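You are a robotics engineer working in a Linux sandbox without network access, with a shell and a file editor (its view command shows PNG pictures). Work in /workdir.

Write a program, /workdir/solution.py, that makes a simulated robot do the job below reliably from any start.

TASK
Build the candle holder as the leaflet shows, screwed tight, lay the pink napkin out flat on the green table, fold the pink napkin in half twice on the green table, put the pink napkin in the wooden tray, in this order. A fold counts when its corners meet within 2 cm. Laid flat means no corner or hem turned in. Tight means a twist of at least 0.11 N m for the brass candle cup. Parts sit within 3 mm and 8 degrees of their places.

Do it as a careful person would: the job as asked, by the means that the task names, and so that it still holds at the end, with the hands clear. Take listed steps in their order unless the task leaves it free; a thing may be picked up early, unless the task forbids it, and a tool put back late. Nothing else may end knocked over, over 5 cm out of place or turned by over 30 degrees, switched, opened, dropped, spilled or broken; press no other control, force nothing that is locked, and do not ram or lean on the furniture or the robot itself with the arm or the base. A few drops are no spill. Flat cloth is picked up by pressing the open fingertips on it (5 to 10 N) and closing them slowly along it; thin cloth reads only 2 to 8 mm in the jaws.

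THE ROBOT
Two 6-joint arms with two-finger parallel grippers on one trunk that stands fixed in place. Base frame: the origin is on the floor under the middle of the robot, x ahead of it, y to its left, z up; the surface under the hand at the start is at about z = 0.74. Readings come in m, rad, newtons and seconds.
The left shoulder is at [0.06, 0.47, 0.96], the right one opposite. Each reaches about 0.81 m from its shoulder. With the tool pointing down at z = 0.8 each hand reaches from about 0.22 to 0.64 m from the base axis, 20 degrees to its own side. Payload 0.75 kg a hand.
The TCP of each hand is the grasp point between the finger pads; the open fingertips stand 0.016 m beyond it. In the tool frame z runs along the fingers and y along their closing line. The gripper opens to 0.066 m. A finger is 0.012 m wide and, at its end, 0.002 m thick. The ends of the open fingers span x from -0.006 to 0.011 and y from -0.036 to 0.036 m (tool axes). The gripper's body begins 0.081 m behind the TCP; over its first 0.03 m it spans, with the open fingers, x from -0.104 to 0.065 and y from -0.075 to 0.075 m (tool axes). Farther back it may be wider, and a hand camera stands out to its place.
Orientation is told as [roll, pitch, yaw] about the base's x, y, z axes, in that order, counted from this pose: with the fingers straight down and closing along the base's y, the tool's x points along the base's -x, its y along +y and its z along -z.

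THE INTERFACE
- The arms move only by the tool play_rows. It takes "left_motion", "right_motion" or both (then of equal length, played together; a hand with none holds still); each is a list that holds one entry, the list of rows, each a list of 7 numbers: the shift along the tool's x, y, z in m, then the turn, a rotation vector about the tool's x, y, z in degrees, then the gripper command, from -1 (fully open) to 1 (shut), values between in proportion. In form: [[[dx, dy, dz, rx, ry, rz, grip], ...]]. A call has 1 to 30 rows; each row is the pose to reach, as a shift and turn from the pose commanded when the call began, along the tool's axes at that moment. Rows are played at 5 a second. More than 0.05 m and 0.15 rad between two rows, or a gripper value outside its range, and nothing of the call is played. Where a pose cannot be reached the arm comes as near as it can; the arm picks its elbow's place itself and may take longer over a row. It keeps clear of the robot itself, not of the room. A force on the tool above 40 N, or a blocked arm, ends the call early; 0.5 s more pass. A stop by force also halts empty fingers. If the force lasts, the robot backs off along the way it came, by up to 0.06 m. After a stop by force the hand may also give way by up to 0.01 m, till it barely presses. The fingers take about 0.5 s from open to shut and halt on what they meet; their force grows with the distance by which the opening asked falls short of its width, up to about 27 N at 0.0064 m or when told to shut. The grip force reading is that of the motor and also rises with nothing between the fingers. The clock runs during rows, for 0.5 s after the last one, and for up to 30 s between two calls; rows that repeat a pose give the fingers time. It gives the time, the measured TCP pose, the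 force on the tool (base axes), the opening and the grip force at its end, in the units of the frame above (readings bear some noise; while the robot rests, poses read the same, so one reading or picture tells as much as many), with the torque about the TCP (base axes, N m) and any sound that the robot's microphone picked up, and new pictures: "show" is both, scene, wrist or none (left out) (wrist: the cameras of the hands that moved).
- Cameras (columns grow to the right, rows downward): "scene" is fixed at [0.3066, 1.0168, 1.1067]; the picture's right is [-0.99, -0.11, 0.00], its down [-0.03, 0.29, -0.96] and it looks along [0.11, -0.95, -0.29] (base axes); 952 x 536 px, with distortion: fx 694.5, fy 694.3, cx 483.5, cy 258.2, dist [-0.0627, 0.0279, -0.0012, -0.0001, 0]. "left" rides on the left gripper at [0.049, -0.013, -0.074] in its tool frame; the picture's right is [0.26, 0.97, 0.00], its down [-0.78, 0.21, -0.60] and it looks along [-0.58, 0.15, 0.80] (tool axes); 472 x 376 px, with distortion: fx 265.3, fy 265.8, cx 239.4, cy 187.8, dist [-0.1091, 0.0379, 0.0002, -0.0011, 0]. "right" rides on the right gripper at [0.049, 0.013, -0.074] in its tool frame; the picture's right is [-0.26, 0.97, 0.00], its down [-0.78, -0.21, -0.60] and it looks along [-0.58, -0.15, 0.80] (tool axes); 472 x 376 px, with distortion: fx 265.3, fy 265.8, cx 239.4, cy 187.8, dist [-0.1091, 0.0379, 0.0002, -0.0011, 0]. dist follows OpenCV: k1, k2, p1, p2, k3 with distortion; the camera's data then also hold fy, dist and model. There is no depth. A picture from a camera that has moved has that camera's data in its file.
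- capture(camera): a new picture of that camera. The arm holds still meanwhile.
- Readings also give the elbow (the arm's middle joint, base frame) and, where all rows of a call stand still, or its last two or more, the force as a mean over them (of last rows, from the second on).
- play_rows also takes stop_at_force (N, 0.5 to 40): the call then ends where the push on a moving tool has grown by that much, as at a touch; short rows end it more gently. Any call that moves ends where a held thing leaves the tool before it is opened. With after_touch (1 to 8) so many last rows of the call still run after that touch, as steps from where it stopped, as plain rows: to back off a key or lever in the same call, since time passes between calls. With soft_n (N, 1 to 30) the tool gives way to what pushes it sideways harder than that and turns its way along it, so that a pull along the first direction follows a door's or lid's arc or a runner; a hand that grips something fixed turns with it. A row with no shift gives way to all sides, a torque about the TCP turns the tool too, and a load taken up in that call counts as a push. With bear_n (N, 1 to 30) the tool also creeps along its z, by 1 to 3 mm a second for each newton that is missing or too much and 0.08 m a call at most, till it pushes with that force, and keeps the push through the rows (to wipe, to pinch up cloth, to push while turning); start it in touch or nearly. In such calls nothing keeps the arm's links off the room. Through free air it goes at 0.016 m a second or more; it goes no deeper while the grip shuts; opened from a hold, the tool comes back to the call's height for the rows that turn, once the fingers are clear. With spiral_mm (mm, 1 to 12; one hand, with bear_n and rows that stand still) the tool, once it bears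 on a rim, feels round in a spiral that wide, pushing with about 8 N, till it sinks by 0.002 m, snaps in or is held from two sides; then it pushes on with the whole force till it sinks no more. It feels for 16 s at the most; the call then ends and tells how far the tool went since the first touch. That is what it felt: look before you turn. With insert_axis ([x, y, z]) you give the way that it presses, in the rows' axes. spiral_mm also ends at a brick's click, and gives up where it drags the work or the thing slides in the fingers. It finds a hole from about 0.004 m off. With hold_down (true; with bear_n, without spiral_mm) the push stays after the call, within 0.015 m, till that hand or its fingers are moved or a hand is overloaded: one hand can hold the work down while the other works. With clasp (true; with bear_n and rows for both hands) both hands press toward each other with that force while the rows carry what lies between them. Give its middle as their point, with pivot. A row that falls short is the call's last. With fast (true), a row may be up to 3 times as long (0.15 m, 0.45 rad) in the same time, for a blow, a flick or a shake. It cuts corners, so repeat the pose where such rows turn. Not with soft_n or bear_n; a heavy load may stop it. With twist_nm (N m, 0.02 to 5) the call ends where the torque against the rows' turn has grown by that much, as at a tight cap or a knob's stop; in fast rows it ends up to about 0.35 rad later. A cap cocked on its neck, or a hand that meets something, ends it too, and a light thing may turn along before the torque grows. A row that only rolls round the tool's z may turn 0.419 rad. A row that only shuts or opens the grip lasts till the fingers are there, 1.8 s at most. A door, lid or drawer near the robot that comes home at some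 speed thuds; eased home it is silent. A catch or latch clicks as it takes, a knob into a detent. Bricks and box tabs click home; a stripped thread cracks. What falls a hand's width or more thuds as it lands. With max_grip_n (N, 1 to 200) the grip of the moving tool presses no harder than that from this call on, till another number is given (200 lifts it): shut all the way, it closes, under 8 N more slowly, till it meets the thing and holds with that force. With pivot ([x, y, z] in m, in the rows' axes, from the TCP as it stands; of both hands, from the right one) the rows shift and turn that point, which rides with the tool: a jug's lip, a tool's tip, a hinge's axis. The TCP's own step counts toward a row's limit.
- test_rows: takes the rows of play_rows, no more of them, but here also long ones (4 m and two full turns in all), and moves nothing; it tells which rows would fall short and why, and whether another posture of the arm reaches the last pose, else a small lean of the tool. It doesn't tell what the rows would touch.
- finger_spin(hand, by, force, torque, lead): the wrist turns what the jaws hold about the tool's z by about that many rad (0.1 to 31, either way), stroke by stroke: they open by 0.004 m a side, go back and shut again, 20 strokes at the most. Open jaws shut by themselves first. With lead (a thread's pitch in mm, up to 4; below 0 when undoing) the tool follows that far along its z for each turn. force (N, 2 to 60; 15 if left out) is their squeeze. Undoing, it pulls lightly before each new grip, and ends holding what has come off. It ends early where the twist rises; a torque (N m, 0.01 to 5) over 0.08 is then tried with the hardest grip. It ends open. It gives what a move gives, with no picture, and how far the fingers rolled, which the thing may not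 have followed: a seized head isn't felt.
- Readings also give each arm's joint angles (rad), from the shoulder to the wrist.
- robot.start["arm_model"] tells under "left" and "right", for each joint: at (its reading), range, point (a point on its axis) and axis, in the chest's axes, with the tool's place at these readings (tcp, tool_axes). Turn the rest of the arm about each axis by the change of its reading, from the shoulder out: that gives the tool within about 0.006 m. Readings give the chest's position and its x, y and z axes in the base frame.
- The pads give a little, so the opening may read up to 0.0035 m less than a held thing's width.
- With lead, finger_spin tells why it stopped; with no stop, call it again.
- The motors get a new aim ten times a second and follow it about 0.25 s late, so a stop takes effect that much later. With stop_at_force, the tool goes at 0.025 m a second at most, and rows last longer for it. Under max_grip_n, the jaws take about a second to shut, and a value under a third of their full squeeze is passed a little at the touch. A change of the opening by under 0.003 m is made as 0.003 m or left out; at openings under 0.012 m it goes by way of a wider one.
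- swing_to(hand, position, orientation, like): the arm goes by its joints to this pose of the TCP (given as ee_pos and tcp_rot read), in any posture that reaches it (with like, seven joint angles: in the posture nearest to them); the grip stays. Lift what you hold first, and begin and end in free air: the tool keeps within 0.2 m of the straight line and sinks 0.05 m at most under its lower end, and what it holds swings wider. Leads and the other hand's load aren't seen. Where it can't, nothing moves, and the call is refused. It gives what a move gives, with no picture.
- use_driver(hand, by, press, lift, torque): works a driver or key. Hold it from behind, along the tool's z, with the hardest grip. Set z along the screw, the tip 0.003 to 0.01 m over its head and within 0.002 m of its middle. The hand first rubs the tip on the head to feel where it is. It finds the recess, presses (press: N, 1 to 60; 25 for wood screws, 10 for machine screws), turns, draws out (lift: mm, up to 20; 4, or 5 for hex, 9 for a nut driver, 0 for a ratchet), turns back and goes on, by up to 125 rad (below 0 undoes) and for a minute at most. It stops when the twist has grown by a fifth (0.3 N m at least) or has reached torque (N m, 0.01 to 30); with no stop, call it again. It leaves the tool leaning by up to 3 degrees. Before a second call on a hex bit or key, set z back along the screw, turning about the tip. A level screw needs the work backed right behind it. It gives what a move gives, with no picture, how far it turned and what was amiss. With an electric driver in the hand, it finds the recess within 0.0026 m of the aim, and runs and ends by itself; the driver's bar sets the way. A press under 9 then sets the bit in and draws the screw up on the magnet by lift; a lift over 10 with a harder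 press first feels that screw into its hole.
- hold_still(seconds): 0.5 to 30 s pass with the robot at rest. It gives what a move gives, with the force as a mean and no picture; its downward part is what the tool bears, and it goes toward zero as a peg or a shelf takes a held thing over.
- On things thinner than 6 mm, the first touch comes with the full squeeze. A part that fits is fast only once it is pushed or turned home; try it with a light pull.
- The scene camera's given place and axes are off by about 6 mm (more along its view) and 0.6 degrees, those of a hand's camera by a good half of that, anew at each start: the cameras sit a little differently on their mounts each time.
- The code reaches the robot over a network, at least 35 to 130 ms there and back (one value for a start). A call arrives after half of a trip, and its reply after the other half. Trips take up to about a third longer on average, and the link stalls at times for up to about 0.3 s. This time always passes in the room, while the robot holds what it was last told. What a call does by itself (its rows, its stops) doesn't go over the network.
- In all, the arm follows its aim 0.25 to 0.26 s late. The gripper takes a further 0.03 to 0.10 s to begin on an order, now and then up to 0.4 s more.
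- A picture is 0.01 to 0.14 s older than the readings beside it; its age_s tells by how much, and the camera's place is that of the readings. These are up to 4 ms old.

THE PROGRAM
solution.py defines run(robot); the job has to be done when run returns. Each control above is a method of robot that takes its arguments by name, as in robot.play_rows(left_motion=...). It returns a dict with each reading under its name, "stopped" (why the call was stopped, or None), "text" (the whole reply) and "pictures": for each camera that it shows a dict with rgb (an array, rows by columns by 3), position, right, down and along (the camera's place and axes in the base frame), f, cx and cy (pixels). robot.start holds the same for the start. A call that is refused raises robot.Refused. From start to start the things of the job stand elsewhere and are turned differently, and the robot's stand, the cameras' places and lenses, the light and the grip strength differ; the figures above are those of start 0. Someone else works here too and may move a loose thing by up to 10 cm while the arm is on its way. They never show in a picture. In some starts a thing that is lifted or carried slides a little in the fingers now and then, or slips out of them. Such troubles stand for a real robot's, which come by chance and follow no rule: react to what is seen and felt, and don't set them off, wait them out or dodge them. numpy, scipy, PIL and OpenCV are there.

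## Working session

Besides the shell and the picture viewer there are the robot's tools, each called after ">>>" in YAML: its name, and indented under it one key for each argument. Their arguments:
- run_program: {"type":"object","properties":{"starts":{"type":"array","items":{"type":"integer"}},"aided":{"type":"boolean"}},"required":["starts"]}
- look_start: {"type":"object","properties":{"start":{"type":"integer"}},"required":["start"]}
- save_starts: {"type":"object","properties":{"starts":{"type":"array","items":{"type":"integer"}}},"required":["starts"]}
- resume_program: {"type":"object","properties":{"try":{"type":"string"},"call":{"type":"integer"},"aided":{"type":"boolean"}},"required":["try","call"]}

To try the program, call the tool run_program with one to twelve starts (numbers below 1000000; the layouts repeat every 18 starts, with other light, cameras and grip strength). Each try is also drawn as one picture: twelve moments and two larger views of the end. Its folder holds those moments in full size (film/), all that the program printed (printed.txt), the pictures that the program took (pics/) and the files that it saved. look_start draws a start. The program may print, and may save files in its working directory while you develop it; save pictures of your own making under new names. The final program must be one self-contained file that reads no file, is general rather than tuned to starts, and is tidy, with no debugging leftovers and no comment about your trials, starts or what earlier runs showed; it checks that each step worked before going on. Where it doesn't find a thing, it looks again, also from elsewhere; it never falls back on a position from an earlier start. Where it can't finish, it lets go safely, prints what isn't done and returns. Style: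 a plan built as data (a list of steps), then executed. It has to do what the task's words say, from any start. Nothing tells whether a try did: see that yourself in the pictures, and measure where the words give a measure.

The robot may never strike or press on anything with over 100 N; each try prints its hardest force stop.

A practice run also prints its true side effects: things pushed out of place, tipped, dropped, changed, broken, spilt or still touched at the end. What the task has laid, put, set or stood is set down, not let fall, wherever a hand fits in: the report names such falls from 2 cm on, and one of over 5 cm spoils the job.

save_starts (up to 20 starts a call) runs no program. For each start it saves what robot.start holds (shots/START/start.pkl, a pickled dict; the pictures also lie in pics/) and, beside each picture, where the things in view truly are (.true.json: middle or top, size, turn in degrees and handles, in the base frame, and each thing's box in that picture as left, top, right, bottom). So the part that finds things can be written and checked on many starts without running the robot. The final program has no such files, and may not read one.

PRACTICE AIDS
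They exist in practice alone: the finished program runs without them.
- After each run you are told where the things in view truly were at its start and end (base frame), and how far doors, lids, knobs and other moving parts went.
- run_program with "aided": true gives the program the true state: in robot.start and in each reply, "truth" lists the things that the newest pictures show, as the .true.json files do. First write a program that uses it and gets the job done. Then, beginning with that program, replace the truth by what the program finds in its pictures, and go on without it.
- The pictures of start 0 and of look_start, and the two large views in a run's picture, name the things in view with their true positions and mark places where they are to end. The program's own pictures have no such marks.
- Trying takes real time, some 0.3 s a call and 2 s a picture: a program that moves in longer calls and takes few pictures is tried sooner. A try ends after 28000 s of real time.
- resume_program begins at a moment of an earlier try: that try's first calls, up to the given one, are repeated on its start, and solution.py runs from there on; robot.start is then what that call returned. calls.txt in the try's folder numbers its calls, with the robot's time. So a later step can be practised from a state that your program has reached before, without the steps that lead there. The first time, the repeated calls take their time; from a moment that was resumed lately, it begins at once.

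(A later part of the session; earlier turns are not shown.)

View /workdir/v/a.png

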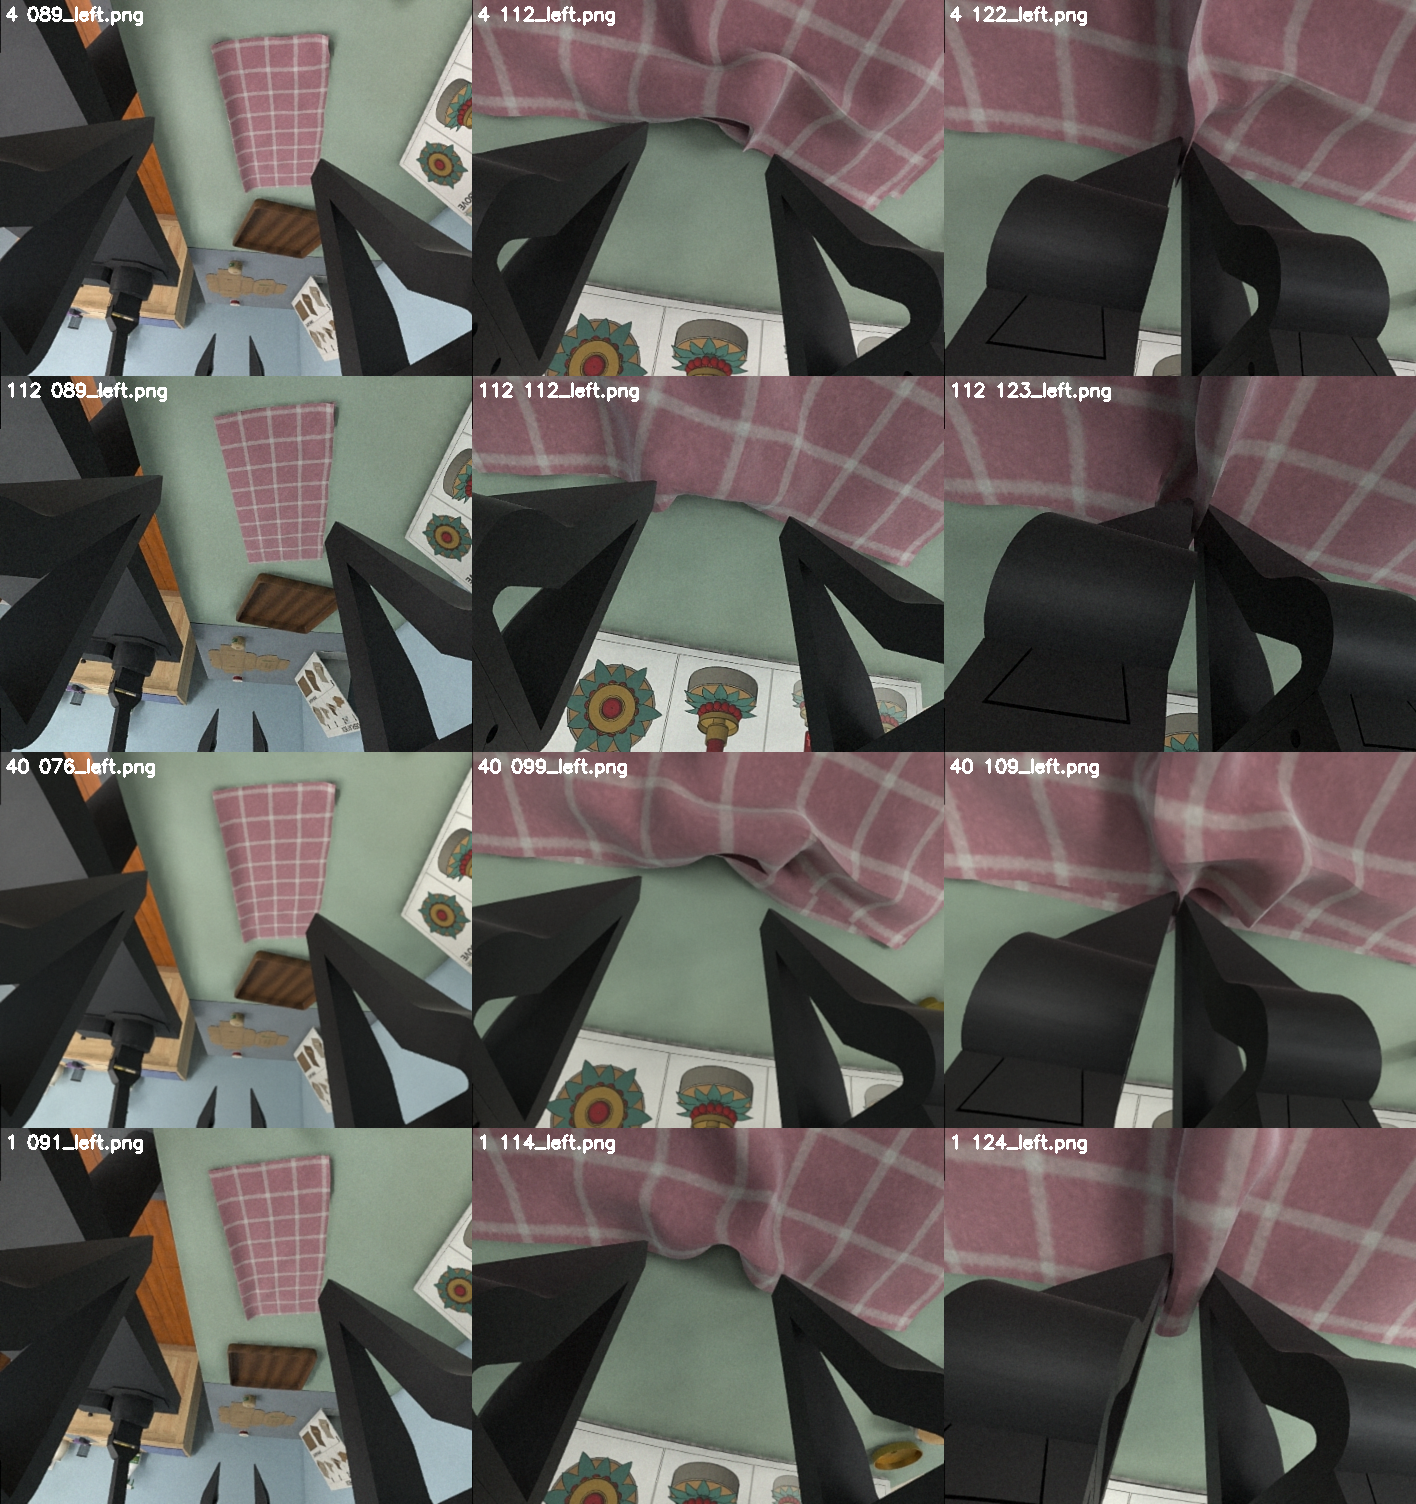

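```bash
cd /workdir && cat dev/f9.py; ls runs | sed 's/_start.*//' | sort | uniq -c | awk '{printf "%s:%s ",$2,$1}'; echo; ls dev; ls v | head -80
```

```text
"""fold-2 pinches against the offsets between the layers"""
import sys,glob,re,ast,numpy as np,math
for b in sys.argv[1].split(','):
  for d in sorted(glob.glob(f'/workdir/runs/{b}_start*')):
    step=''; prev=None
    for l in open(d+'/dev.txt').read().split('\n'):
        if l.startswith('W STEP'): step='2' if 'again' in l else ''
        if l.startswith('LOOK') and '[[' in l: prev=np.array(ast.literal_eval(l[l.index('[['):])); rt=l.split()[3]
        if l.startswith('W fold') and step=='2':
            nums=[float(x) for x in re.findall(r'-?\d+\.\d*(?:e-?\d+)?',l.replace('float64',''))]; a0=nums[2]; start=np.array(nums[:2]); span=nums[6]; leans=l[l.index('[['):].split('],')[0][2:7],l[l.index('[['):].split('], [')[-1][:4]
        if l.startswith('W pinch') and step=='2' and 'hard' not in l and span>0.05:
            u=np.array([math.cos(a0),math.sin(a0)]); v=np.array([-u[1],u[0]]); p=(prev[:,:2]-1000*start)@np.c_[u,v]
            out=[]
            for s in (1,-1):
                k=[i for i in range(4) if p[i,0]*s>0]
                if len(k)!=2: continue
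                k.sort(key=lambda i:prev[i,2]); out.append(f"bot {p[k[0]].round()} top-bot {(p[k[1]]-p[k[0]]).round()} z{prev[k,2]}")
            print(d.split('/')[-1],rt,l[8:].replace('0.00',''),*out)
002:1 003:4 004:3 005:3 006:10 007:8 008:1 009:1 010:1 011:1 012:1 013:1 014:1 015:1 016:1 017:1 018:1 019:1 020:1 021:1 022:1 023:1 024:1 025:1 026:1 027:1 028:1 029:1 030:1 031:1 032:3 033:1 034:1 035:1 036:5 037:1 038:12 039:12 040:12 041:1 042:1 043:1 044:12 045:12 046:1 047:12 048:12 049:1 050:12 051:12 052:12 
ba.py
ba2.py
base0.py
c1.py
c2.py
c3.py
cal
cal15.pkl
cal16.pkl
cal2.pkl
cal6.pkl
camu.py
cl.py
count
d1.py
d10.py
d11.py
d12.py
d2.py
d3.py
d4.py
d5.py
d6.py
d7.py
d8.py
d9.py
devtools.py
e1.py
e2.py
ed.py
f1.py
f2.py
f3.py
f4.py
f5.py
f6.py
f7.py
f8.py
f9.py
fake.py
fr.py
g1.py
g10.py
g11.py
g12.py
g13.py
g14.py
g2.py
g3.py
g4.py
g5.py
g6.py
g7.py
g8.py
g9.py
h1.py
h2.py
h3.py
h4.py
h5.py
h6.py
layouts.py
lib.py
m1.py
mk.sh
mont.py
n.sh
n1.py
n2.py
n3.py
n4.py
p1.py
p2.py
p3.py
p4.py
p5.py
p6.py
p7.py
p8.py
p9.py
pics.py
q1.py
q2.py
q3.py
q4.py
q5.py
q6.py
r1.py
r2.py
rep.sh
rep2.sh
rep3.sh
s.py
s2.py
s3.py
show.py
t1.py
t10.py
t11.py
t12.py
t13.py
t14.py
t15.py
t16.py
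t2.py
t3.py
t4.py
t5.py
t6.py
t7.py
t8.py
t9.py
tables.pkl
variant.txt
w.sh
x1.py
x10.py
x11.py
x2.py
x3.py
x4.py
x5.py
x6.py
x7.py
x8.py
x9.py
y1.py
y2.py
z0.py
z0b.py
z1.py
z10.py
z2.py
z3.py
z4.py
z5.py
z6.py
z7.py
z8.py
z9.py
a.png
b.png
c.png
e1.py
fake_start1
fake_start10
fake_start11
fake_start12
fake_start13
fake_start2
fake_start3
fake_start4
fake_start6
fake_start8
fr.pkl
g1.txt
g2.txt
lay.txt
leaf.png
looks
mem.txt
o0.txt
o1.txt
o2.txt
parts.png
pinches.pkl
scenes0.png
scenes1.png
scenes2.png
spots_004_start11.pkl
spots_004_start13.pkl
spots_006_start1.pkl
spots_006_start12.pkl
spots_006_start2.pkl
spots_006_start4.pkl
spots_006_start6.pkl
spots_006_start8.pkl
spots_036_start0.pkl
spots_036_start10.pkl
spots_036_start16.pkl
spots_036_start17.pkl
spots_036_start3.pkl
src_038
src_043
src_044
src_046
src_047
src_048
src_049
src_050
```

```bash
cd /workdir && cat dev/f2.py; python3 dev/f2.py 047,048,049,050 | cut -c1-170
```

```text
"""corner offsets after fold 2, in the frame of the site (along lay heading, along crease), by layer"""
import sys,glob,re,ast,numpy as np,math
for b in sys.argv[1].split(','):
  for d in sorted(glob.glob(f'/workdir/runs/{b}_start*')):
    step=''; prev=None
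    try: lines=open(d+'/dev.txt').read().split('\n')
    except: continue
    for l in lines:
        if l.startswith('W STEP'): step='2' if 'again' in l else '1' if 'in half' in l else 'T' if 'in the tray' in l else ''; got=False
        if l.startswith('W fold') and step=='2':
            nums=[float(x) for x in re.findall(r'-?\d+\.\d*(?:e-?\d+)?',l.replace('float64',''))]; a0,a1=nums[2],nums[5]; start=np.array(nums[:2]); before=prev; hist=[]
        if l.startswith('W pinch') and 'hard' not in l: w=l[l.rindex('['):].strip()
        if l.startswith('W carried') and step=='2' and '[[' in l: got=True; hist.append(np.array(ast.literal_eval(l[l.index('[['):])))
        if l.startswith('LOOK') and '[[' in l:
            t=np.array(ast.literal_eval(l[l.index('[['):])); prev=t
            if step=='2' and got:
                u=np.array([math.cos(a0),math.sin(a0)]); side=(before[:,:2]-1000*start)@u; z=before[:,2]
                order=sorted(range(4),key=lambda k:(side[k]<0, z[k] if side[k]>0 else -z[k]))
                R=np.array([[math.cos(a1),math.sin(a1)],[-math.sin(a1),math.cos(a1)]]); p=(t[order,:2]-t[:,:2].mean(0))@R.T
                print(d.split('/')[-1],w,'arm',np.abs(side[order]).round().astype(int),'hangz',hist[0][order,2],'along',p[:,0].round().astype(int),'across',p[:,1].round().astype(int),'z',t[order,2])
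047_start1 [0.0033, 0.0039] arm [164 156 164 163] hangz [ 1 24  1  1] along [ 10 -12  -2   4] across [-3 12 -8 -1] z [3 3 1 3]
047_start29 [0.0033, 0.0045] arm [162 164 157 151] hangz [12  5  5  6] along [ 1  4 -4 -2] across [ 0 -1  1  1] z [7 6 1 2]
047_start40 [0.0037, 0.003] arm [164 162 156 156] hangz [22 23 14 13] along [-1  3 -5  3] across [ 6  3 -3 -7] z [4 5 1 1]
048_start10 [0.0026, 0.0026] arm [158 160 151 163] hangz [15 23 19 13] along [  9   8 -19   2] across [  4   4 -15   7] z [1 6 0 1]
048_start4 [0.0029, 0.0027] arm [171 163 156 155] hangz [13 28 14 15] along [ 8 -1 -5 -2] across [ 0  5  1 -6] z [1 5 1 1]
050_start1 [0.0018] arm [158 158 163 160] hangz [1 1 1 1] along [ 15   4 -31  12] across [-19  -9  42 -15] z [3 2 2 2]
050_start1 [0.0027] arm [157 158 159 162] hangz [1 5 1 1] along [ 14   1 -23   8] across [-6 -4 -1 11] z [1 7 1 3]
050_start10 [0.0041, 0.0041] arm [155 156 158 148] hangz [14 19 14 19] along [ 5  8 -4 -8] across [  3   7   1 -10] z [ 9 16  1 10]
050_start11 [0.0027] arm [163 160 159 160] hangz [1 5 1 1] along [ 13  -3 -11   1] across [  2   5 -11   4] z [1 8 1 2]
050_start11 [0.0019] arm [149 160 150 157] hangz [ 3  1 12  1] along [ 34  22 -31 -25] across [-12  17  -1  -4] z [14  6  2  0]
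050_start15 [0.0019] arm [156 154 167 169] hangz [1 1 2 1] along [  7  53  15 -75] across [ 62  -9  20 -72] z [1 1 1 1]
050_start22 [0.0022] arm [163 166 155 155] hangz [2 1 1 1] along [  9  13 -24   2] across [ 10  10  -7 -12] z [2 1 4 4]
050_start22 [0.002] arm [155 176 147 162] hangz [0 1 6 1] along [ 47  38 -18 -68] across [ 13  37  13 -63] z [ 1 37  2  1]
050_start29 [0.0027] arm [164 162 158 160] hangz [1 5 1 1] along [ 8 -3 -9  4] across [-12 -12  21   2] z [2 5 1 2]
050_start33 [0.0031, 0.0037] arm [153 152 153 151] hangz [ 8 28  4  6] along [  7 -14   3   4] across [-8 19 -6 -5] z [2 1 1 2]
050_start4 [0.0018] arm [167 163 154 155] hangz [ 1 10 17  1] along [ 83  13 -20 -77] across [ -29   44   92 -107] z [ 1 19  1  1]
050_start40 [0.0018] arm [168 158 161 155] hangz [5 1 1 1] along [ 54  21   8 -83] across [-29   5  70 -47] z [ 8 32  2  1]
050_start40 [0.0023] arm [160 164 150 158] hangz [5 3 1 1] along [10  9 -9 -9] across [  3 -12  16  -8] z [8 9 1 1]
050_start58 [0.0027, 0.0019] arm [157 151 139 141] hangz [11 37 14 17] along [13 -5 -6 -1] across [ 1 10 -5 -6] z [1 4 1 2]
050_start69 [0.0022] arm [165 161 157 158] hangz [1 1 1 5] along [ 11   7 -13  -5] across [-8 -4 -1 14] z [ 1  2  1 10]
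```

```bash
cd /workdir && grep -n "def " v/src_043/65_napkin.py | sed -n 1,60p; grep -l "page\|fold over" dev/*.py; for b in 039 040 041 042 043 044 045 046; do echo $b $(grep -l "in half" runs/${b}_*/dev.txt 2>/dev/null | wc -l); done; head -50 dev/z3.py
```

```text
13:def drawn_back(arm, pose, height, way):
19:def square(centre, angle):
27:    def __init__(self, body, room, views):
36:    def look(self):
57:    def look_at_tray(self):
65:    def find_tray(self):
74:    def plan(self, stations, stiffness=0.3):
79:    def sites(self, half, run_up, easiest, work):
97:    def hem_stations(self, site, hem, span):
106:    def corner_stations(self, corners, diagonal):
111:    def crease_stations(self, site, span, steps):
117:    def ridge_stations(self, site, push=0.015):
121:    def lifting(self, site, span, height):
125:    def laying(self, site, span):
132:    def onto_line(self, arm, pose):
139:    def come_down(self, poses, gap, press, astride=False):
149:    def rise(self, arms, shift=(0, 0)):
154:    def pinch(self, poses, gap, press):
170:    def carry(self, path, speed, rest=0):
177:    def release(self, arms, shift=(0, 0)):
181:    def drag(self, start, end, gap=0, press=2.5, speed=0.06):
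192:    def tug(self, places, shift):
204:    def uncover(self):
219:    def choose_site(self):
221:        def work(site):
230:    def plan_sweep(self, hem):
256:    def sweep(self, poses):
268:    def square_up(self):
281:    def lay_flat(self):
307:    def fold(self, poses, angle, gap, press):
314:    def plan_fold(self, start, span, height, sites):
328:    def fold_once(self):
330:        def work(site):
343:    def raise_ridge(self):
356:    def fold_again(self):
370:    def put_in_tray(self):
dev/f8.py
039 11
040 10
041 0
042 0
043 0
044 9
045 11
046 0
VARIANTS=dict(zip([4,22,11,29,15,33,0,1,3,8,10,17],[0,11,2,13,10,1,12,3,0,10,11,2]))
def run(robot):
    robot,body,room,b,f=dev_setup(robot)
    plan=make_plan(b,f)[9:]
    dev_execute(robot,room,b,f,plan,1450)
```

```bash
cd /workdir && cat src/60_napkin_seeing.py; sed -n 262,300p src/65_napkin.py
```

```text
# --------------------------------------------------------------------------------------------
# Seeing the napkin
# --------------------------------------------------------------------------------------------

SIDE = 0.32             # of the napkin
CHECK = 0.04            # the spacing of its white lines
HEM_GAP = 0.05          # of the fingers as they pinch a hem


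def line_offset(view, xy, way):
    """How far in this direction from a place the nearest white line across it runs, or 0 if none shows."""
    offsets, along = np.arange(-0.017, 0.0171, 0.0005), np.arange(-0.03, 0.03, 0.001)
    places = xy + offsets[:, None, None] * way + along[:, None] * across(way)
    points = np.dstack([places, np.full(places.shape[:2], TABLE_Z + 0.003)])
    tint = view.sample(view.tint, points)
    good = (view.sample(view.free.astype(np.float32), points) > 0.99) & is_cloth(tint)
    good = good.mean(0) > 0.95
    if good.sum() < 8:
        return 0.0
    red = np.convolve(np.median(tint[:, good, 0], 1), np.ones(9) / 9, "valid")
    return offsets[4 + red.argmin()] if np.median(red) - red.min() > 0.05 else 0.0


class Corner:
    """A corner of the napkin's outline, with the directions of its two sides: the second lies left of the first."""

    def __init__(self, xy, first, second, index):
        self.xy, self.first, self.second, self.index = xy, first, second, index
        self.score = 0.0


class Napkin:
    """The napkin as it lies, from views of the hands' cameras."""

    def __init__(self, views, centre, half=0.3):
        self.map = top = Map(views, centre, half)
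        pink = grown(grown(top.anywhere(is_pink), -2), 9)
        mask = grown(grown(pink & is_cloth(top.tint), 3), -3)
        mask = grown(grown(mask, -2), 2)
        if mask.sum() < 3000:
            raise Again("the napkin is not in view")
        self.rim = top.outline(mask)
        self.mask = np.zeros(mask.shape, np.uint8)
        cv2.fillPoly(self.mask, [np.round((self.rim - top.origin)[:, ::-1] / top.step).astype(np.int32)], 1)
        self.area = self.mask.sum() * top.step ** 2
        self.centre = top.xy[self.mask > 0].mean(0)
        self.whole = top.read(grown(top.known, -3), self.rim).mean() > 0.99
        self.corners = self.find_corners()
        self.quad = self.find_quad()
        self.middle, self.angle, self.sizes = fit_rectangle(self.rim)

    def bend(self, steps):
        """How far the rim turns to the left at each of its places, over this many steps to either side."""
        ahead, behind = np.roll(self.rim, -steps, 0) - self.rim, self.rim - np.roll(self.rim, steps, 0)
        return wrap(np.arctan2(ahead[:, 1], ahead[:, 0]) - np.arctan2(behind[:, 1], behind[:, 0]))

    def find_quad(self):
        """The four places on the rim that span most: near left, near right, far right and far left."""
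        quad = self.rim[(self.rim @ [[-1, -1, 1, 1], [1, -1, -1, 1]]).argmax(0)]
        for k in list(range(4)) * 3:
            quad[k] = self.rim[(self.rim @ across(quad[k - 1] - quad[k - 3])).argmax()]
        return np.roll(quad, -int((quad @ [-1, 1]).argmax()), 0)

    def hems(self, way):
        """The likeliest ends of a hem that faces this way, or of a sound one beside it: a score and two steps along the rim."""
        count = len(self.rim)
        worth, sound = 0.5 * np.clip(self.bend(28), 0, 1.5), np.zeros(count, bool)
        for corner in self.corners:
            worth[corner.index] += 0.1 + corner.score
            sound[corner.index] = corner.score > 0.45
        ends = np.union1d(np.arange(0, count, 14), [corner.index for corner in self.corners]).astype(int)
        first, last = (grid.ravel() for grid in np.meshgrid(ends, ends))
        steps = (last - first) % count
        length, facing = steps * self.map.step, unit(self.rim[last] - self.rim[first]) @ across(way)
        sound = sound[first] & sound[last] & (np.abs(length - SIDE + 0.005) < 0.025)
        score = worth[first] + worth[last] + 2 * facing - 0.5 * ((length - 0.3) / 0.07) ** 2 + 1.8 * sound
        spread = self.area > 0.72 * SIDE ** 2
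        if spread:      # what is turned in comes out best if it trails, so the hem should run between the short sides
            longer = self.sides - (np.roll(self.sides, 1) + np.roll(self.sides, -1)) / 2
            apart = (self.rim[first] + self.rim[last])[:, None] - self.quad - np.roll(self.quad, 1, 0)
            score += np.clip(longer / 0.009, -4, 2.5)[np.linalg.norm(apart, axis=2).argmin(1)]
        order = np.argsort(-score)
        order = order[((length > 0.18) & (length < 0.42) & (facing > np.where(sound | spread, -0.25, 0.3)))[order]][:90]
        return list(zip(score[order], first[order], first[order] + steps[order]))

    def depth(self, xy):
        """How far inside the rim a place lies."""
        return cv2.pointPolygonTest(self.rim.astype(np.float32), tuple(xy), True)

    def spot(self, end, way):
        """Going this way along the rim from a hem's end, the first place where both open fingers stand well on the cloth.

        Returns how far that is, the place, and the rim's direction there.
        """
        for steps in range(31, 56, 3):
            before, here, after = self.rim[(end + way * steps + np.array([-18, 0, 18])) % len(self.rim)]
            line = unit(after - before)
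            place = here + 0.012 * across(line)
            if min(self.depth(place + side * HEM_GAP / 2 * line) for side in (1, -1)) > 0.007:
                break
        return steps * self.map.step, place, line

    def spots(self, first, last, hem):
        """The same for both ends of a hem, that of the left hand first."""
        return [np.array(own) for own in zip(*[self.spot(first, 1), self.spot(last, -1)][::-hem])]

    @property
    def sides(self):
        return np.linalg.norm(self.quad - np.roll(self.quad, 1, 0), axis=1)

    @property
    def diagonals(self):
        return np.linalg.norm(self.quad[:2] - self.quad[2:], axis=1)

    @property
    def missing(self):
        """How far short the outline stays of each place where two of its sides would meet."""
        ends = [int(np.linalg.norm(self.rim - corner, axis=1).argmin()) for corner in self.quad]
        gaps = []
        for end in ends:
            lines = []
            for way in (1, -1):
                points = self.rim[(end + way * np.arange(45, 130)) % len(self.rim)]
                lines.append((points.mean(0), np.linalg.svd(points - points.mean(0), full_matrices=False)[2][0]))
            (a, first), (b, second) = lines
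            meeting = a + first * np.linalg.lstsq(np.c_[first, -second], b - a, rcond=None)[0][0]
            gaps.append(np.linalg.norm(self.rim - meeting, axis=1).min())
        return np.array(gaps)

    def chord(self, xy, way):
        """The ends of the straight cut through the napkin that passes this place in this direction."""
        steps = np.arange(-0.25, 0.25, 0.001)
        places = xy + steps[:, None, None] * way + np.linspace(-0.02, 0.02, 9)[:, None] * across(way)
        inside = steps[self.map.read(self.mask, places).mean(1) > 0.5]
        return xy + inside[0] * way, xy + inside[-1] * way

    def worst_corner(self):
        """The place on the rim where a corner is most likely turned in, and the way outward there."""
        quad, rim = self.quad, self.rim
        sound = [max([corner.score for corner in self.corners if norm(corner.xy - xy) < 0.015], default=0) for xy in quad]
        k = np.argmax(self.missing - 0.012 * np.array(sound) - 0.3 * np.tile(self.diagonals, 2))
        whole = quad[k - 2] + 1.4 * SIDE * unit(quad[k - 1] + quad[k - 3] - 2 * quad[k - 2])
        step = np.linalg.norm(rim - whole, axis=1).argmin()
        return rim[step], across(unit(rim[step - 28] - rim[(step + 28) % len(rim)]))

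    def is_open(self):
        """Whether it is spread out, but for its corners."""
        return self.area > 0.915 * SIDE ** 2 and self.sides.min() > SIDE - 0.055

    def is_flat(self, leeway=0.0):
        """A corner or hem that is turned in would blunt the outline, or shorten a side or a diagonal."""
        return (self.area > 0.955 * SIDE ** 2 and self.missing.max() < 0.0145
                and self.sides.min() > SIDE - 0.02 - leeway and self.diagonals.min() > 1.414 * SIDE - 0.0155 - leeway)

    def is_folded(self, *sizes):
        """Whether it fills a rectangle of about these sizes. Layers that do not meet would cover more."""
        spare = np.sort(self.sizes) - sorted(sizes)
        return -0.015 < spare.min() and spare.max() < 0.021 and abs(self.area - math.prod(sizes)) < 0.0036

    def stagger(self, way):
        """How far the top layer's corner lies inside the outermost layers, at the corner with about this heading.

        Its white lines tell, since they run along its hems and at whole checks from them.
        """
        way += wrap(4 * (self.angle + math.pi / 4 - way)) / 4
        sides = -np.array([toward(way - math.pi / 4), toward(way + math.pi / 4)])
        steps = np.arange(0.015, 0.095, 0.001)
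        places = ((self.rim @ sides.T).min(0) + np.stack(np.meshgrid(steps, steps, indexing="ij"), -1)) @ sides
        white = -np.clip(self.map.read(self.map.tint[..., 0], places), 0.15, 0.55)
        phases = [np.angle(white.mean(axis) @ np.exp(2j * math.pi * steps / CHECK)) for axis in (1, 0)]
        return (np.array(phases) * CHECK / (2 * math.pi) + 0.009) % CHECK - 0.009

    def find_corners(self):
        """The sharp turns of the outline, scored by how much they look like a true corner lying flat."""
        rim, bend, corners = self.rim, self.bend(18), []
        peak = bend >= np.max([np.roll(bend, k) for k in range(-12, 13)], 0)
        for index in np.flatnonzero(peak & (bend > 0.7)):
            lines = []
            for way in (1, -1):
                points = rim[(index + way * np.arange(5, 34)) % len(rim)]
                direction = np.linalg.svd(points - points.mean(0), full_matrices=False)[2][0]
                lines.append((points.mean(0), direction * np.sign(direction @ (points[-1] - points[0]))))
            (a, first), (b, second) = lines
            xy = rim[index]
            if across(first) @ second > 0.6:
                xy = a + first * np.linalg.solve(np.c_[first, -second], b - a)[0]
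            corner = Corner(xy if norm(xy - rim[index]) < 0.01 else rim[index], first, second, index)
            corner.score = self.likeness(corner) * math.exp(-(first @ second / 0.4) ** 2)
            corners.append(corner)
        return sorted(corners, key=lambda corner: -corner.score)

    def likeness(self, corner):
        """How well the white lines near a corner run along both of its sides, as they do at a hem."""
        steps = np.arange(0.002, 0.056, 0.002)
        u, v = np.meshgrid(steps, steps, indexing="ij")
        places = corner.xy + u[..., None] * corner.first + v[..., None] * corner.second
        best = 0.0
        for tint, seen in zip(self.map.tints, self.map.seen):
            white = -np.clip(self.map.read(tint[..., 0], places), 0.15, 0.55)
            if self.map.read(seen, places).mean() < 0.97 or white.std() < 1e-4:
                continue
            lines = [np.exp(-(((steps - shift + CHECK / 2) % CHECK - CHECK / 2) / 0.0035) ** 2)
                     for shift in np.arange(-0.002, 0.008, 0.002)]
            for a in lines:
                for b in lines:
                    best = max(best, np.corrcoef(np.maximum.outer(a, b).ravel(), white.ravel())[0, 1])
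        return best
                if far.min() > part.radius + 0.003:
                    break
                way = unit(self.napkin.centre - xy)
                order = np.argsort(np.linalg.norm(cloth - xy - way * (part.radius + 0.03), axis=1))
                self.tug(cloth[order[:3000:300]], 0.06 * way)
                self.look()
        self.body.travel({arm: park_pose(arm) for arm in self.body.arms})

    def choose_site(self):
        """Find the square where the napkin is to be laid out."""
        def work(site):
            return ([self.hem_stations(site, hem, HEM_SPAN) for hem in (NEAR, FAR)]
                    + [[self.corner_stations(square(*site), diagonal)] for diagonal in (0, 1)])

        self.site = next(self.sites((SIDE / 2, SIDE / 2), 0.05, [(0.412, 0, 0)], work), None)
        say("W site", self.site)
        if not self.site:
            raise Failed("there is no room to lay out the napkin")

    def hems(self):
        """What may be hems, the likeliest first: a cost, the way it faces and the steps along the rim to its ends."""
        stale = {hem: 0.6 * (self.swept[-1] == hem) + 3 * (self.swept[-2:] == [hem] * 2) for hem in (NEAR, FAR)}
        return sorted((stale[hem] - score, hem, first, last) for hem in stale
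                      for score, first, last in self.napkin.hems(hem * toward(self.site[1])))

    def plan_sweep(self, hems, over=False):
        """The way and the poses to sweep the napkin out, or over, by the first of these hems that is in reach; or None."""
        arms, napkin, (centre, angle) = self.body.arms, self.napkin, self.site
        level = angle + math.pi / 2
        for (cost, hem, first, last), swing in itertools.product(hems, (0, 0.3, 0.6)):
            margins, places, lines = napkin.spots(first, last, hem)
            middle, chord, way = places.mean(0), places[0] - places[1], -hem if over else hem
            turned = wrap(heading(chord) - level)
            askew = turned + np.array([wrap(heading(hem * line) - heading(chord)) for line in lines])
            askew -= np.clip(askew, -swing, swing)
            stations = [{arm: Station(at(xy, 0.001), level + own) for arm, xy, own in zip(arms, places, askew)}]
            if any(self.room.floor_at(xy, level + own) != 0 for xy, own in zip(places, askew)) or not self.plan(stations)[1]:
                continue
            span = np.clip(min((last - first) * napkin.map.step + 0.013, SIDE) - margins.sum() - HEM_GAP, 0.175, HEM_SPAN)
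```

```bash
cd /workdir && cat dev/f8.py; grep -n "over$" runs/04[4-9]_*/dev.txt runs/05*/dev.txt | cut -c1-150 | head; cat src/25_planning.py
```

```text
exec(open('/workdir/dev/lib.py').read())
d='runs/048_start4'
with open(f'{d}/log.pkl','rb') as fh: st=pickle.load(fh)[2]
body=Body(Replay(st)); load_cal(body,'4'); room,b,f=dev_restore(body,sorted(glob.glob(d+'/state*.pkl'))[-1][5:])
plan=lambda S,k=0.3:plan_hands(S,[TABLE],k)
XY=[(x,y) for x in (0.4,0.45,0.5) for y in (-0.1,-0.05,0,0.05,0.1)]
print('fold 1 laying'); print(XY)
for tilt in (0.55,0.25):
  for ang in (0.3,0.5,0.7,0.9,1.1,1.3,1.57):
    out=[]
    for x,y in XY:
        site=(np.array([x,y]),ang); cost,p=plan(f.lifting((np.array([0.43,0]),0),CREASE_SPAN)+f.laying(site,CREASE_SPAN,tilt),60); out.append(f'{cost:5.2f}' if p else '  -  ')
    print(tilt,ang,*out)
print('fold over')
for ang in (0,-0.3,-0.5,-0.7,-0.9,-1.1):
    out=[]
    for x,y in XY:
        site=(np.array([x,y]),ang)
        S=f.crease_stations(site,0.12,[(0.14,0.001,0,0),(0.1,0.08,0,0.6),(0,0.14,0.2,0.6),(-0.09,0.08,0.6,0.45),(-0.125,0.025,0.6,0.3)])
        cost,p=plan(S,10); out.append(f'{cost:5.2f}' if p else '  -  ')
    print(ang,*out)
runs/049_start1/dev.txt:21:W sweep 1 311 0 0.09 4.2 [31, 34] [0.5877 0.1084] [ 0.6077 -0.1224] over
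runs/050_start4/dev.txt:366:W sweep -1 321 0 1.55 5.75 [31, 31] [ 0.276  -0.0673] [ 0.5263 -0.072 ] over
runs/050_start58/dev.txt:317:W sweep 1 348 0.3 -0.04 3.88 [31, 31] [0.568  0.1739] [ 0.5579 -0.094 ] over
runs/050_start58/dev.txt:420:W sweep 1 287 0 -0.01 3.83 [31, 31] [0.5787 0.1632] [ 0.5775 -0.0593] over
# --------------------------------------------------------------------------------------------
# Planning how the hands hold cloth
# --------------------------------------------------------------------------------------------

LEANS = np.arange(-1.2, 1.21, 0.1)
LEANED = np.array([attitude(0, lean) for lean in LEANS])


class Station:
    """A place for the fingertips, with their closing line level along a heading or tilted toward it.

    The hand is free to lean about that line, and to tilt by up to slack more or less.
    """

    def __init__(self, tip, closing, tilt=0.0, slack=0.0):
        self.tip, self.closing, self.tilt, self.slack = np.array(tip, float), closing, tilt, slack

    def choices(self, arm, flip, obstacles):
        """For each lean, the cost, position and orientation of an arm's best pose, with its hand this way round."""
        tilts = np.arange(-self.slack, self.slack + 0.01, 0.15)
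        tilts -= tilts[np.abs(tilts).argmin()]
        hinge = np.r_[-across(toward(self.closing)), 0]
        leaned = turn(UP * (self.closing + flip * math.pi / 2)) @ LEANED
        rot = np.array([turn(hinge * (self.tilt + tilt)) for tilt in tilts])[:, None] @ leaned
        pos = tipped(self.tip, rot)[0]
        good = arm.reaches(pos, rot)
        for box in obstacles:
            good[good] = hand_box((pos[good], rot[good])).gap(box) > 0.005
        cost = np.where(good, np.add.outer(1.5 * tilts ** 2, LEANS ** 2) + 0.03 * arm.wrist(pos, rot)[..., 5] ** 2, np.inf)
        best = cost.argmin(0), np.arange(len(LEANS))
        return cost[best], pos[best], rot[best]


def joint_cost(choices):
    """The cost of the arms' choices taken together, by their leans; infinite where the hands would meet."""
    cost = functools.reduce(np.add.outer, [own[0] for own in choices]).copy()
    if len(choices) == 2:
        picks = np.nonzero(np.isfinite(cost))
        first, second = (hand_box((pos[pick], rot[pick])) for (_, pos, rot), pick in zip(choices, picks))
        cost[picks] += np.where(first.gap(second) > 0.02, 0, np.inf)
    return cost


def plan_hands(stations, obstacles, stiffness):
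    """Poses for a list of {arm: Station}: their cost and a list of {arm: pose}, or infinity and None.

    The stiffness weighs how a hand's lean changes from one station to the next.
    """
    arms, best = list(stations[0]), (math.inf, None)
    choices = functools.cache(lambda k, arm, flip: stations[k][arm].choices(arm, flip, obstacles))
    change = stiffness * np.subtract.outer(LEANS, LEANS) ** 2
    for flips in itertools.product((1, -1), repeat=len(arms)):
        totals, reached = [], 0.0
        while len(totals) < len(stations) and np.isfinite(reached).any():
            reached = reached + joint_cost([choices(len(totals), *key) for key in zip(arms, flips)])
            totals.append(reached)
            for _ in arms:
                reached = (reached[..., None] + change).min(-2).T
        if not totals[-1].min() / len(stations) < best[0]:
            continue
        poses, ahead = [], 0.0
        for k in reversed(range(len(stations))):
            picks = np.unravel_index((totals[k] + ahead).argmin(), totals[k].shape)
            ahead = functools.reduce(np.add.outer, [change[pick] for pick in picks])
            poses.insert(0, {arm: tuple(own[pick] for own in choices(k, arm, flip)[1:]) for arm, flip, pick in zip(arms, flips, picks)})
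        if np.abs(np.diff([[arm.wrist(*own[arm])[5] for arm in arms] for own in poses], axis=0)).max(initial=0) < 2:
            best = totals[-1].min() / len(stations), poses
    return best


def in_line(arms, middle, line, span, height, closing, tilt=0.0, slack=0.0):
    """Stations for both hands, a span apart on a line that runs from the right hand to the left."""
    return {arm: Station(at(middle + line * arm.side * span / 2, height), closing, tilt, slack) for arm in arms}


def legs(poses):
    """A list of {arm: pose} as {arm: list of poses}."""
    return {arm: [own[arm] for own in poses] for arm in poses[0]}
```

```bash
cd /workdir && cat src/20_robot.py
```

```text
# --------------------------------------------------------------------------------------------
# Arms and cameras
# --------------------------------------------------------------------------------------------

class Arm:
    """One arm: its kinematics, the errors of its readings, and its last state."""

    JOINTS = [0, 1, 3, 4, 5, 6]
    UPPER_ARM = 0.306
    FOREARM = 0.3
    HAND = 0.2          # from the wrist to the TCP
    REACH = 0.588       # from the shoulder to the wrist, a little short of a stretched elbow
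    LOWEST = 0.06       # the elbow stays this far over the shoulder, short of that joint's stop
    SAG = np.array([0, 0.04, 0.023, 0.035, 0.05, 0])                    # rad a joint gives per metre of the hand's lever
    GIVE = np.array([0.007, 0.0038, 0.0029, 0.012, 0.012, 0])           # rad a joint gives per N m
    STICK = np.array([0.0042, 0.0098, 0.0078, 0.001, 0.001, 0.003])     # rad a joint trails its command, for friction

    def __init__(self, name, start):
        model = start["arm_model"][name]
        self.name = name
        self.side = 1 if name == "left" else -1
        self.base = np.array(start["chest position"])
        self.axes = np.array([unit(model["axis"][j]) for j in self.JOINTS])
        self.points = np.array(model["point"])[self.JOINTS]
        self.zero = np.array(model["at"])[self.JOINTS]
        self.limits = np.array(model["range"])[self.JOINTS]
        self.tcp = np.array(model["tcp"])
        left, _, right = np.linalg.svd(np.array(model["tool_axes"]).T)
        self.tool = left @ right
        self.shoulder = self.base + self.points[1]
        self.offsets = np.zeros(6)      # true joint angles less their readings
        self.mount = np.zeros(6)        # the camera's shift on its mount and its turn about the fingertips
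        self.table = np.zeros(3)        # the table's colour in the camera
        self.lead = np.zeros(6)         # how far each joint's command is ahead of it
        self.load = np.zeros(6)         # and how much farther, to press the tool down
        self.aim = np.zeros(6)          # the joint angles that the last row was meant to reach
        self.read(start)
        self.grip = grip_for(self.width)
        self.resync()

    def chain(self, q):
        """Joint axes, points on them, and the tool's position and orientation at these angles."""
        rot, pos, axes, points = np.eye(3), self.base, [], []
        for axis, point, angle in zip(self.axes, self.points, q - self.zero):
            axes.append(rot @ axis)
            points.append(rot @ point + pos)
            rot = rot @ turn(axis * angle)
            pos = points[-1] - rot @ point
        return np.array(axes), np.array(points), rot @ self.tcp + pos, rot @ self.tool

    def solve(self, pos, rot, q):
        """Joint angles near q that put the tool at this pose, or as near to it as they get."""
        for _ in range(40):
            axes, points, now_pos, now_rot = self.chain(q)
            miss = np.r_[pos - now_pos, turn_of(rot @ now_rot.T)]
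            if np.abs(miss).max() < 2e-6:
                break
            jacobian = np.c_[np.cross(axes, now_pos - points), axes].T
            step = np.linalg.solve(jacobian.T @ jacobian + 1e-5 * np.eye(6), jacobian.T @ miss)
            q = q + step * min(1.0, 0.3 / max(np.abs(step).max(), 1e-9))
            q[2] = max(q[2], self.limits[2, 0] + 0.1)
        return q

    def read(self, reply):
        roll, pitch, yaw = reply[self.name + "_tcp_rot"]
        rot = turn([0, 0, yaw]) @ turn([0, pitch, 0]) @ turn([roll, 0, 0]) @ DOWN
        self.reading = (np.array(reply[self.name + "_ee_pos"]), rot)
        self.q = self.solve(*self.reading, np.array(reply[self.name + "_joint angles"])[self.JOINTS])
        self.width = reply[self.name + "_width"]
        self.force = np.array(reply.get(self.name + "_mean force", reply[self.name + "_force"]))
        self.torque = np.array(reply[self.name + "_torque"])

    def sag(self, q):
        axes, points, tcp, tool = self.chain(q)
        return self.SAG * np.cross(axes, tcp - 0.09 * tool[:, 2] - points)[:, 2]

    def resync(self):
        """Reckon the commanded orientation, along whose axes rows are told, from the reading."""
        self.commanded = self.chain(self.q + self.sag(self.q))[3]

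    def slacken(self):
        """Take it that the command lies where the arm has come to rest."""
        self.lead, self.load = np.zeros(6), np.zeros(6)

    @property
    def pose(self):
        """Where the tool truly is."""
        return self.chain(self.q + self.offsets)[2:]

    @property
    def pos(self):
        return self.pose[0]

    @property
    def rot(self):
        return self.pose[1]

    @property
    def tip(self):
        pos, rot = self.pose
        return pos + TIP * rot[:, 2]

    def forearm(self, wrist):
        """The elbow's axis and the forearm's direction, with the wrist at this place or these places."""
        line = wrist - self.shoulder
        far = np.linalg.norm(line, axis=-1, keepdims=True)
        hinge = unit(np.cross(UP, line))
        bend = np.arccos(np.clip((self.FOREARM ** 2 + far ** 2 - self.UPPER_ARM ** 2) / (2 * self.FOREARM * far), -1, 1))
        return hinge, (np.cos(bend) * line + np.sin(bend) * np.cross(hinge, line)) / far

    def wrist(self, pos, rot):
        """The wrist's place, the forearm's roll and the wrist's pitch and roll, for a pose or for poses."""
        closing, pointing = rot[..., 1], rot[..., 2]
        place = pos - self.HAND * pointing
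        hinge, forearm = self.forearm(place)
        axis = np.cross(forearm, pointing)
        angles = [np.arctan2(dot(np.cross(hinge, axis), forearm), dot(hinge, axis)),
                  np.arctan2(np.linalg.norm(axis, axis=-1), dot(forearm, pointing)),
                  np.arctan2(dot(np.cross(axis, closing), pointing), dot(axis, closing))]
        return np.concatenate([place, np.stack(angles, -1)], -1)

    def pose_of(self, wrist):
        """The pose that belongs to a wrist's place and angles."""
        hinge, forearm = self.forearm(wrist[:3])
        axis = turn(forearm * wrist[3]) @ hinge
        pointing = turn(axis * wrist[4]) @ forearm
        closing = turn(pointing * wrist[5]) @ axis
        return wrist[:3] + self.HAND * pointing, np.stack([np.cross(closing, pointing), closing, pointing], 1)

    def glide(self, a, b, share):
        """The pose a share of the way from a to b, with the wrist on a straight line and its joints turning evenly."""
        return self.pose_of((1 - share) * self.wrist(*a) + share * self.wrist(*b))

    def reaches(self, pos, rot):
        """Whether a pose is in reach and clear of the stand, with the wrist not straight and no joint near a stop."""
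        wrist = self.wrist(pos, rot)
        far = np.linalg.norm(wrist[..., :3] - self.shoulder, axis=-1)
        elbow = wrist[..., :3] - self.FOREARM * self.forearm(wrist[..., :3])[1] - self.shoulder
        clear = ((pos[..., 0] > 0.225) | (pos[..., 2] > 0.9)) & (hand_box((pos, rot)).gap(STAND) > 0)
        return (clear & (far > 0.22) & (far < self.REACH) & (elbow[..., 2] > self.LOWEST) & (np.abs(wrist[..., 3]) < 1.45)
                & (wrist[..., 4] > 0.3) & (wrist[..., 4] < 2.0) & (np.abs(wrist[..., 5]) < 2.9))

    def follows(self, *path):
        """Whether every pose along these straight legs is in reach, with no wrist roll past its stop."""
        poses = [between(a, b, share) for a, b in zip(path, path[1:]) for share in np.linspace(0, 1, 7)]
        return (all(self.reaches(*pose) for pose in poses)
                and np.abs(np.diff([self.wrist(*pose)[5] for pose in poses])).max() < 2)

    def bearing(self, xy):
        return heading(np.asarray(xy)[:2] - self.shoulder[:2])

    def leaning(self, tip, yaw, most=0.8):
        """The most upright pose that puts the fingertips at tip with this yaw, or None."""
        for lean in np.arange(0, most + 0.001, 0.025):
            rot = attitude(yaw, lean)
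            if self.reaches(tip - TIP * rot[:, 2], rot):
                return tip - TIP * rot[:, 2], rot
        return None

    def reaching(self, tip, rot, most=1.25):
        """The pose with the fingertips at tip that is tilted least from rot, outward, to be in reach; or None."""
        hinge = np.r_[-across(toward(self.bearing(tip))), 0]
        for tilt in np.arange(0, most + 0.001, 0.025):
            tilted = turn(hinge * tilt) @ rot
            if self.reaches(tip - TIP * tilted[:, 2], tilted):
                return tip - TIP * tilted[:, 2], tilted
        return None

    def rows(self, poses, grips, presses):
        """The rows that lead through these true poses with these downward forces.

        Each joint is led by what its friction holds back and by what it gives under the force. Rows count
        from the last command, which the readings give away only while the tool presses on nothing.
        """
        q, lead, rows = self.aim if self.load.any() else self.q, self.lead, []
        start = self.chain(q + self.sag(q) + lead + self.load)[2:]
        if not self.load.any() and norm(turn_of(self.commanded @ start[1].T)) > 0.06:
            self.resync()
        turned_at = q + self.load
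        for pose, grip, press in zip(poses, grips, presses):
            q = self.solve(*pose, q + self.offsets) - self.offsets
            axes, points, tcp, tool = self.chain(q)
            self.load = -press * self.GIVE * np.cross(axes, tcp + TIP * tool[:, 2] - points)[:, 2]
            moves = np.abs(q + self.load - turned_at) > 0.0012
            lead = np.where(moves, self.STICK * np.sign(q + self.load - turned_at), lead)
            turned_at = np.where(moves, q + self.load, turned_at)
            pos, rot = self.chain(q + self.sag(q) + lead + self.load)[2:]
            shift = self.commanded.T @ (pos - start[0])
            swing = self.commanded.T @ turn_of(rot @ start[1].T)
            rows.append([*shift, *np.degrees(swing), grip])
        self.aim, self.lead = q, lead
        return rows


def halved(rows):
    """The arms' rows, with more put in wherever a step would be too long."""
    table = np.array(list(rows.values()))
    while True:
        steps = np.diff(table[..., :6], axis=1, prepend=0)
        long = ((np.linalg.norm(steps[..., :3], axis=2) > 0.049) | (np.linalg.norm(steps[..., 3:], axis=2) > 8.4)).any(0)
        if not long.any():
            return dict(zip(rows, table))
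        middles = table - np.pad(steps, ((0, 0), (0, 0), (0, 1))) / 2
        table = np.insert(table, np.flatnonzero(long), middles[:, long], axis=1)


def grip_for(width):
    """The gripper command for this gap."""
    return float(np.clip(1 - 2 * width / OPENING, -1, 1))


class View:
    """A picture with its camera. The place of a hand's camera follows that arm's calibration."""

    def __init__(self, picture, arm=None):
        self.rgb = np.ascontiguousarray(picture["rgb"])
        self.size = np.array(self.rgb.shape[1::-1])
        self.matrix = np.array([[picture["f"], 0, picture["cx"]],
                                [0, picture.get("fy", picture["f"]), picture["cy"]], [0, 0, 1.0]])
        self.dist = np.array(picture.get("dist", np.zeros(5)), float)
        left, _, right = np.linalg.svd(np.stack([picture[k] for k in ("right", "down", "along")], 1))
        self.told = (np.array(picture["position"], float), left @ right)
        self.arm = arm
        if arm:
            self.joints = arm.chain(arm.q)
            self.width = arm.width
        self.place()

    def free(self):
        """The pixels that the fingers leave free."""
        return ~finger_mask(self, 4)

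    def tint(self):
        """The log colours, less those of the table."""
        return log_colour(self.rgb) - self.arm.table

    def placed(self, offsets, mount):
        """The camera's pose, given these errors of the joints and of its mount."""
        axes, points, tcp, tool = self.joints
        tip, twist = tcp + TIP * tool[:, 2], turn(tool @ mount[3:])
        pos, rot = tip + twist @ (self.told[0] - tip) + tool @ mount[:3], twist @ self.told[1]
        for j in range(5, -1, -1):
            swing = turn(axes[j] * offsets[j])
            pos, rot = points[j] + swing @ (pos - points[j]), swing @ rot
        return pos, rot

    def place(self):
        arm = self.arm
        self.pos, self.rot = self.placed(arm.offsets, arm.mount) if arm else self.told

    def project(self, points):
        """Pixels of base-frame points; far outside the picture for what the camera cannot see."""
        local = (np.asarray(points, float) - self.pos) @ self.rot
        flat = local[..., :2] / np.maximum(local[..., 2:], 1e-6)
        x, y = flat[..., 0], flat[..., 1]
        r2 = np.minimum(x * x + y * y, 4.0)
        k1, k2, p1, p2, k3 = self.dist
        gain = 1 + r2 * (k1 + r2 * (k2 + r2 * k3))
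        u = x * gain + 2 * p1 * x * y + p2 * (r2 + 2 * x * x)
        v = y * gain + p1 * (r2 + 2 * y * y) + 2 * p2 * x * y
        pixels = np.stack([u, v], -1) * np.diag(self.matrix)[:2] + self.matrix[:2, 2]
        return np.where(r2[..., None] < 4.0, pixels, -1e4)

    def local_rays(self, pixels):
        pixels = np.asarray(pixels, float)
        flat = cv2.undistortPoints(pixels.reshape(-1, 1, 2), self.matrix, self.dist)[:, 0]
        rays = np.c_[flat, np.ones(len(flat))]
        return (rays / np.linalg.norm(rays, axis=1, keepdims=True)).reshape(*pixels.shape[:-1], 3)

    def rays(self, pixels):
        return self.local_rays(pixels) @ self.rot.T

    def ground(self, pixels, height=0.0):
        """Where the rays of these pixels meet the level at this height over the table."""
        rays = self.rays(pixels)
        return self.pos + rays * ((TABLE_Z + height - self.pos[2]) / np.minimum(rays[..., 2:], -1e-3))

    def sample(self, image, points):
        """Values of an image of this view at the pixels of a 2-D array of points."""
        pixels = self.project(points).astype(np.float32)
        return cv2.remap(image, pixels[..., 0], pixels[..., 1], cv2.INTER_LINEAR)


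class Body:
    """The robot's two arms, moved in true base-frame poses."""

    def __init__(self, robot):
        self.robot = robot
        self.left, self.right = self.arms = [Arm(name, robot.start) for name in ("left", "right")]
        self.reply = robot.start

    def take(self, reply):
        self.reply = reply
        for arm in self.arms:
            arm.read(reply)
        return reply

    def view(self, arm=None):
        """A new picture from an arm's camera, or from the scene camera."""
        name = arm.name if arm else "scene"
        return View(self.robot.capture(camera=name)["pictures"][name], arm)

    def play(self, rows, **options):
        """Play rows, given for each arm; tells why the call was stopped, or None."""
        motions = {arm.name + "_motion": [np.array(own, float).tolist()] for arm, own in rows.items()}
        try:
            stopped = self.take(self.robot.play_rows(**motions, **options))["stopped"]
        except self.robot.Refused as refusal:
            for arm in rows:
                arm.slacken()
            raise Again(f"the robot refuses a move: {refusal}")
        for arm, own in rows.items():
            swing = np.radians(own[-1][3:6])
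            arm.grip = own[-1][6]
            arm.commanded = arm.commanded @ turn(swing)
            if stopped:
                arm.slacken()
                if norm(swing) > 0.02:
                    arm.resync()
        return stopped

    def follow(self, poses, grip=None, press=0.0, **options):
        """Move arms together through their poses, one a row. Grip and press are numbers, or lists by row."""
        total = len(next(iter(poses.values())))
        size = math.ceil(total / math.ceil(total / 20))
        for first in range(0, total, size):
            part = slice(first, first + size)
            rows = {arm: arm.rows(own[part], np.resize(arm.grip if grip is None else grip, total)[part],
                                  np.resize(press, total)[part]) for arm, own in poses.items()}
            stopped = self.play(halved(rows), **options)
            if stopped:
                return stopped
            for arm, own in poses.items():
                if not arm.load.any():
                    arm.lead = np.clip(arm.aim + arm.lead - arm.q, -arm.STICK, arm.STICK)
                goal = own[part][-1]
                if norm(goal[0] - arm.pos) > 0.03 or norm(turn_of(goal[1] @ arm.rot.T)) > 0.2:
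                    arm.slacken()
                    stopped = "the arm falls short"
                    say("W SHORT", arm.name, goal[0], arm.pos)
            if stopped:
                return stopped
        return None

    def move(self, paths, speed=0.2, rest=0, **options):
        """Move arms together along straight legs through their lists of poses, equal in number."""
        poses = {arm: [] for arm in paths}
        last = {arm: arm.pose for arm in paths}
        for leg in zip(*paths.values()):
            goal = dict(zip(paths, leg))
            count = max(max(norm(goal[arm][0] - last[arm][0]) * 5 / speed,
                            norm(turn_of(goal[arm][1] @ last[arm][1].T)) / 0.11) for arm in paths)
            count = max(1, math.ceil(count))
            for arm in paths:
                poses[arm] += [between(last[arm], goal[arm], (k + 1) / count) for k in range(count)]
            last = goal
        return self.follow({arm: own + own[-1:] * rest for arm, own in poses.items()}, **options)

    def travel(self, goals, speed=0.25, **options):
        """Move arms through free air to their poses, however far their wrists have to turn."""
        starts = {arm: arm.pose for arm in goals}
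        shares = np.linspace(0, 1, 9)
        paths = {arm: [arm.glide(starts[arm], goals[arm], share) for share in shares] for arm in goals}
        step = max(max(norm(b[0] - a[0]) * 5 / speed, norm(turn_of(b[1] @ a[1].T)) / 0.135)
                   for path in paths.values() for a, b in zip(path, path[1:]))
        count = max(1, math.ceil(8 * step))
        return self.follow({arm: [arm.glide(starts[arm], goals[arm], (k + 1) / count) for k in range(count)]
                            for arm in goals}, **options)

    def go(self, arm, *path, **options):
        return self.move({arm: path}, **options)

    def still(self, arms, grips, **options):
        """Rows that only work the fingers."""
        return self.play({arm: [[0, 0, 0, 0, 0, 0, grip] for grip in grips] for arm in arms}, **options)

    def roll(self, arm, angle, step=0.4, grip=None, **options):
        """Turn only the last joint, by this much a row."""
        count = math.ceil(abs(angle) / step)
        arm.aim = arm.aim - np.r_[np.zeros(5), angle]
        grip = arm.grip if grip is None else grip
        return self.play({arm: [[0, 0, 0, 0, 0, math.degrees(angle) * (k + 1) / count, grip] for k in range(count)]}, **options)

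    def settle(self, goals, within=0.001, tries=4):
        """Bring arms to their poses against the friction of their joints."""
        for _ in range(tries):
            off = {arm: [pose] for arm, pose in goals.items()
                   if norm(pose[0] - arm.pos) > within or norm(turn_of(pose[1] @ arm.rot.T)) > 12 * within}
            if not off:
                return True
            self.move(off, speed=0.1)
        return False
```

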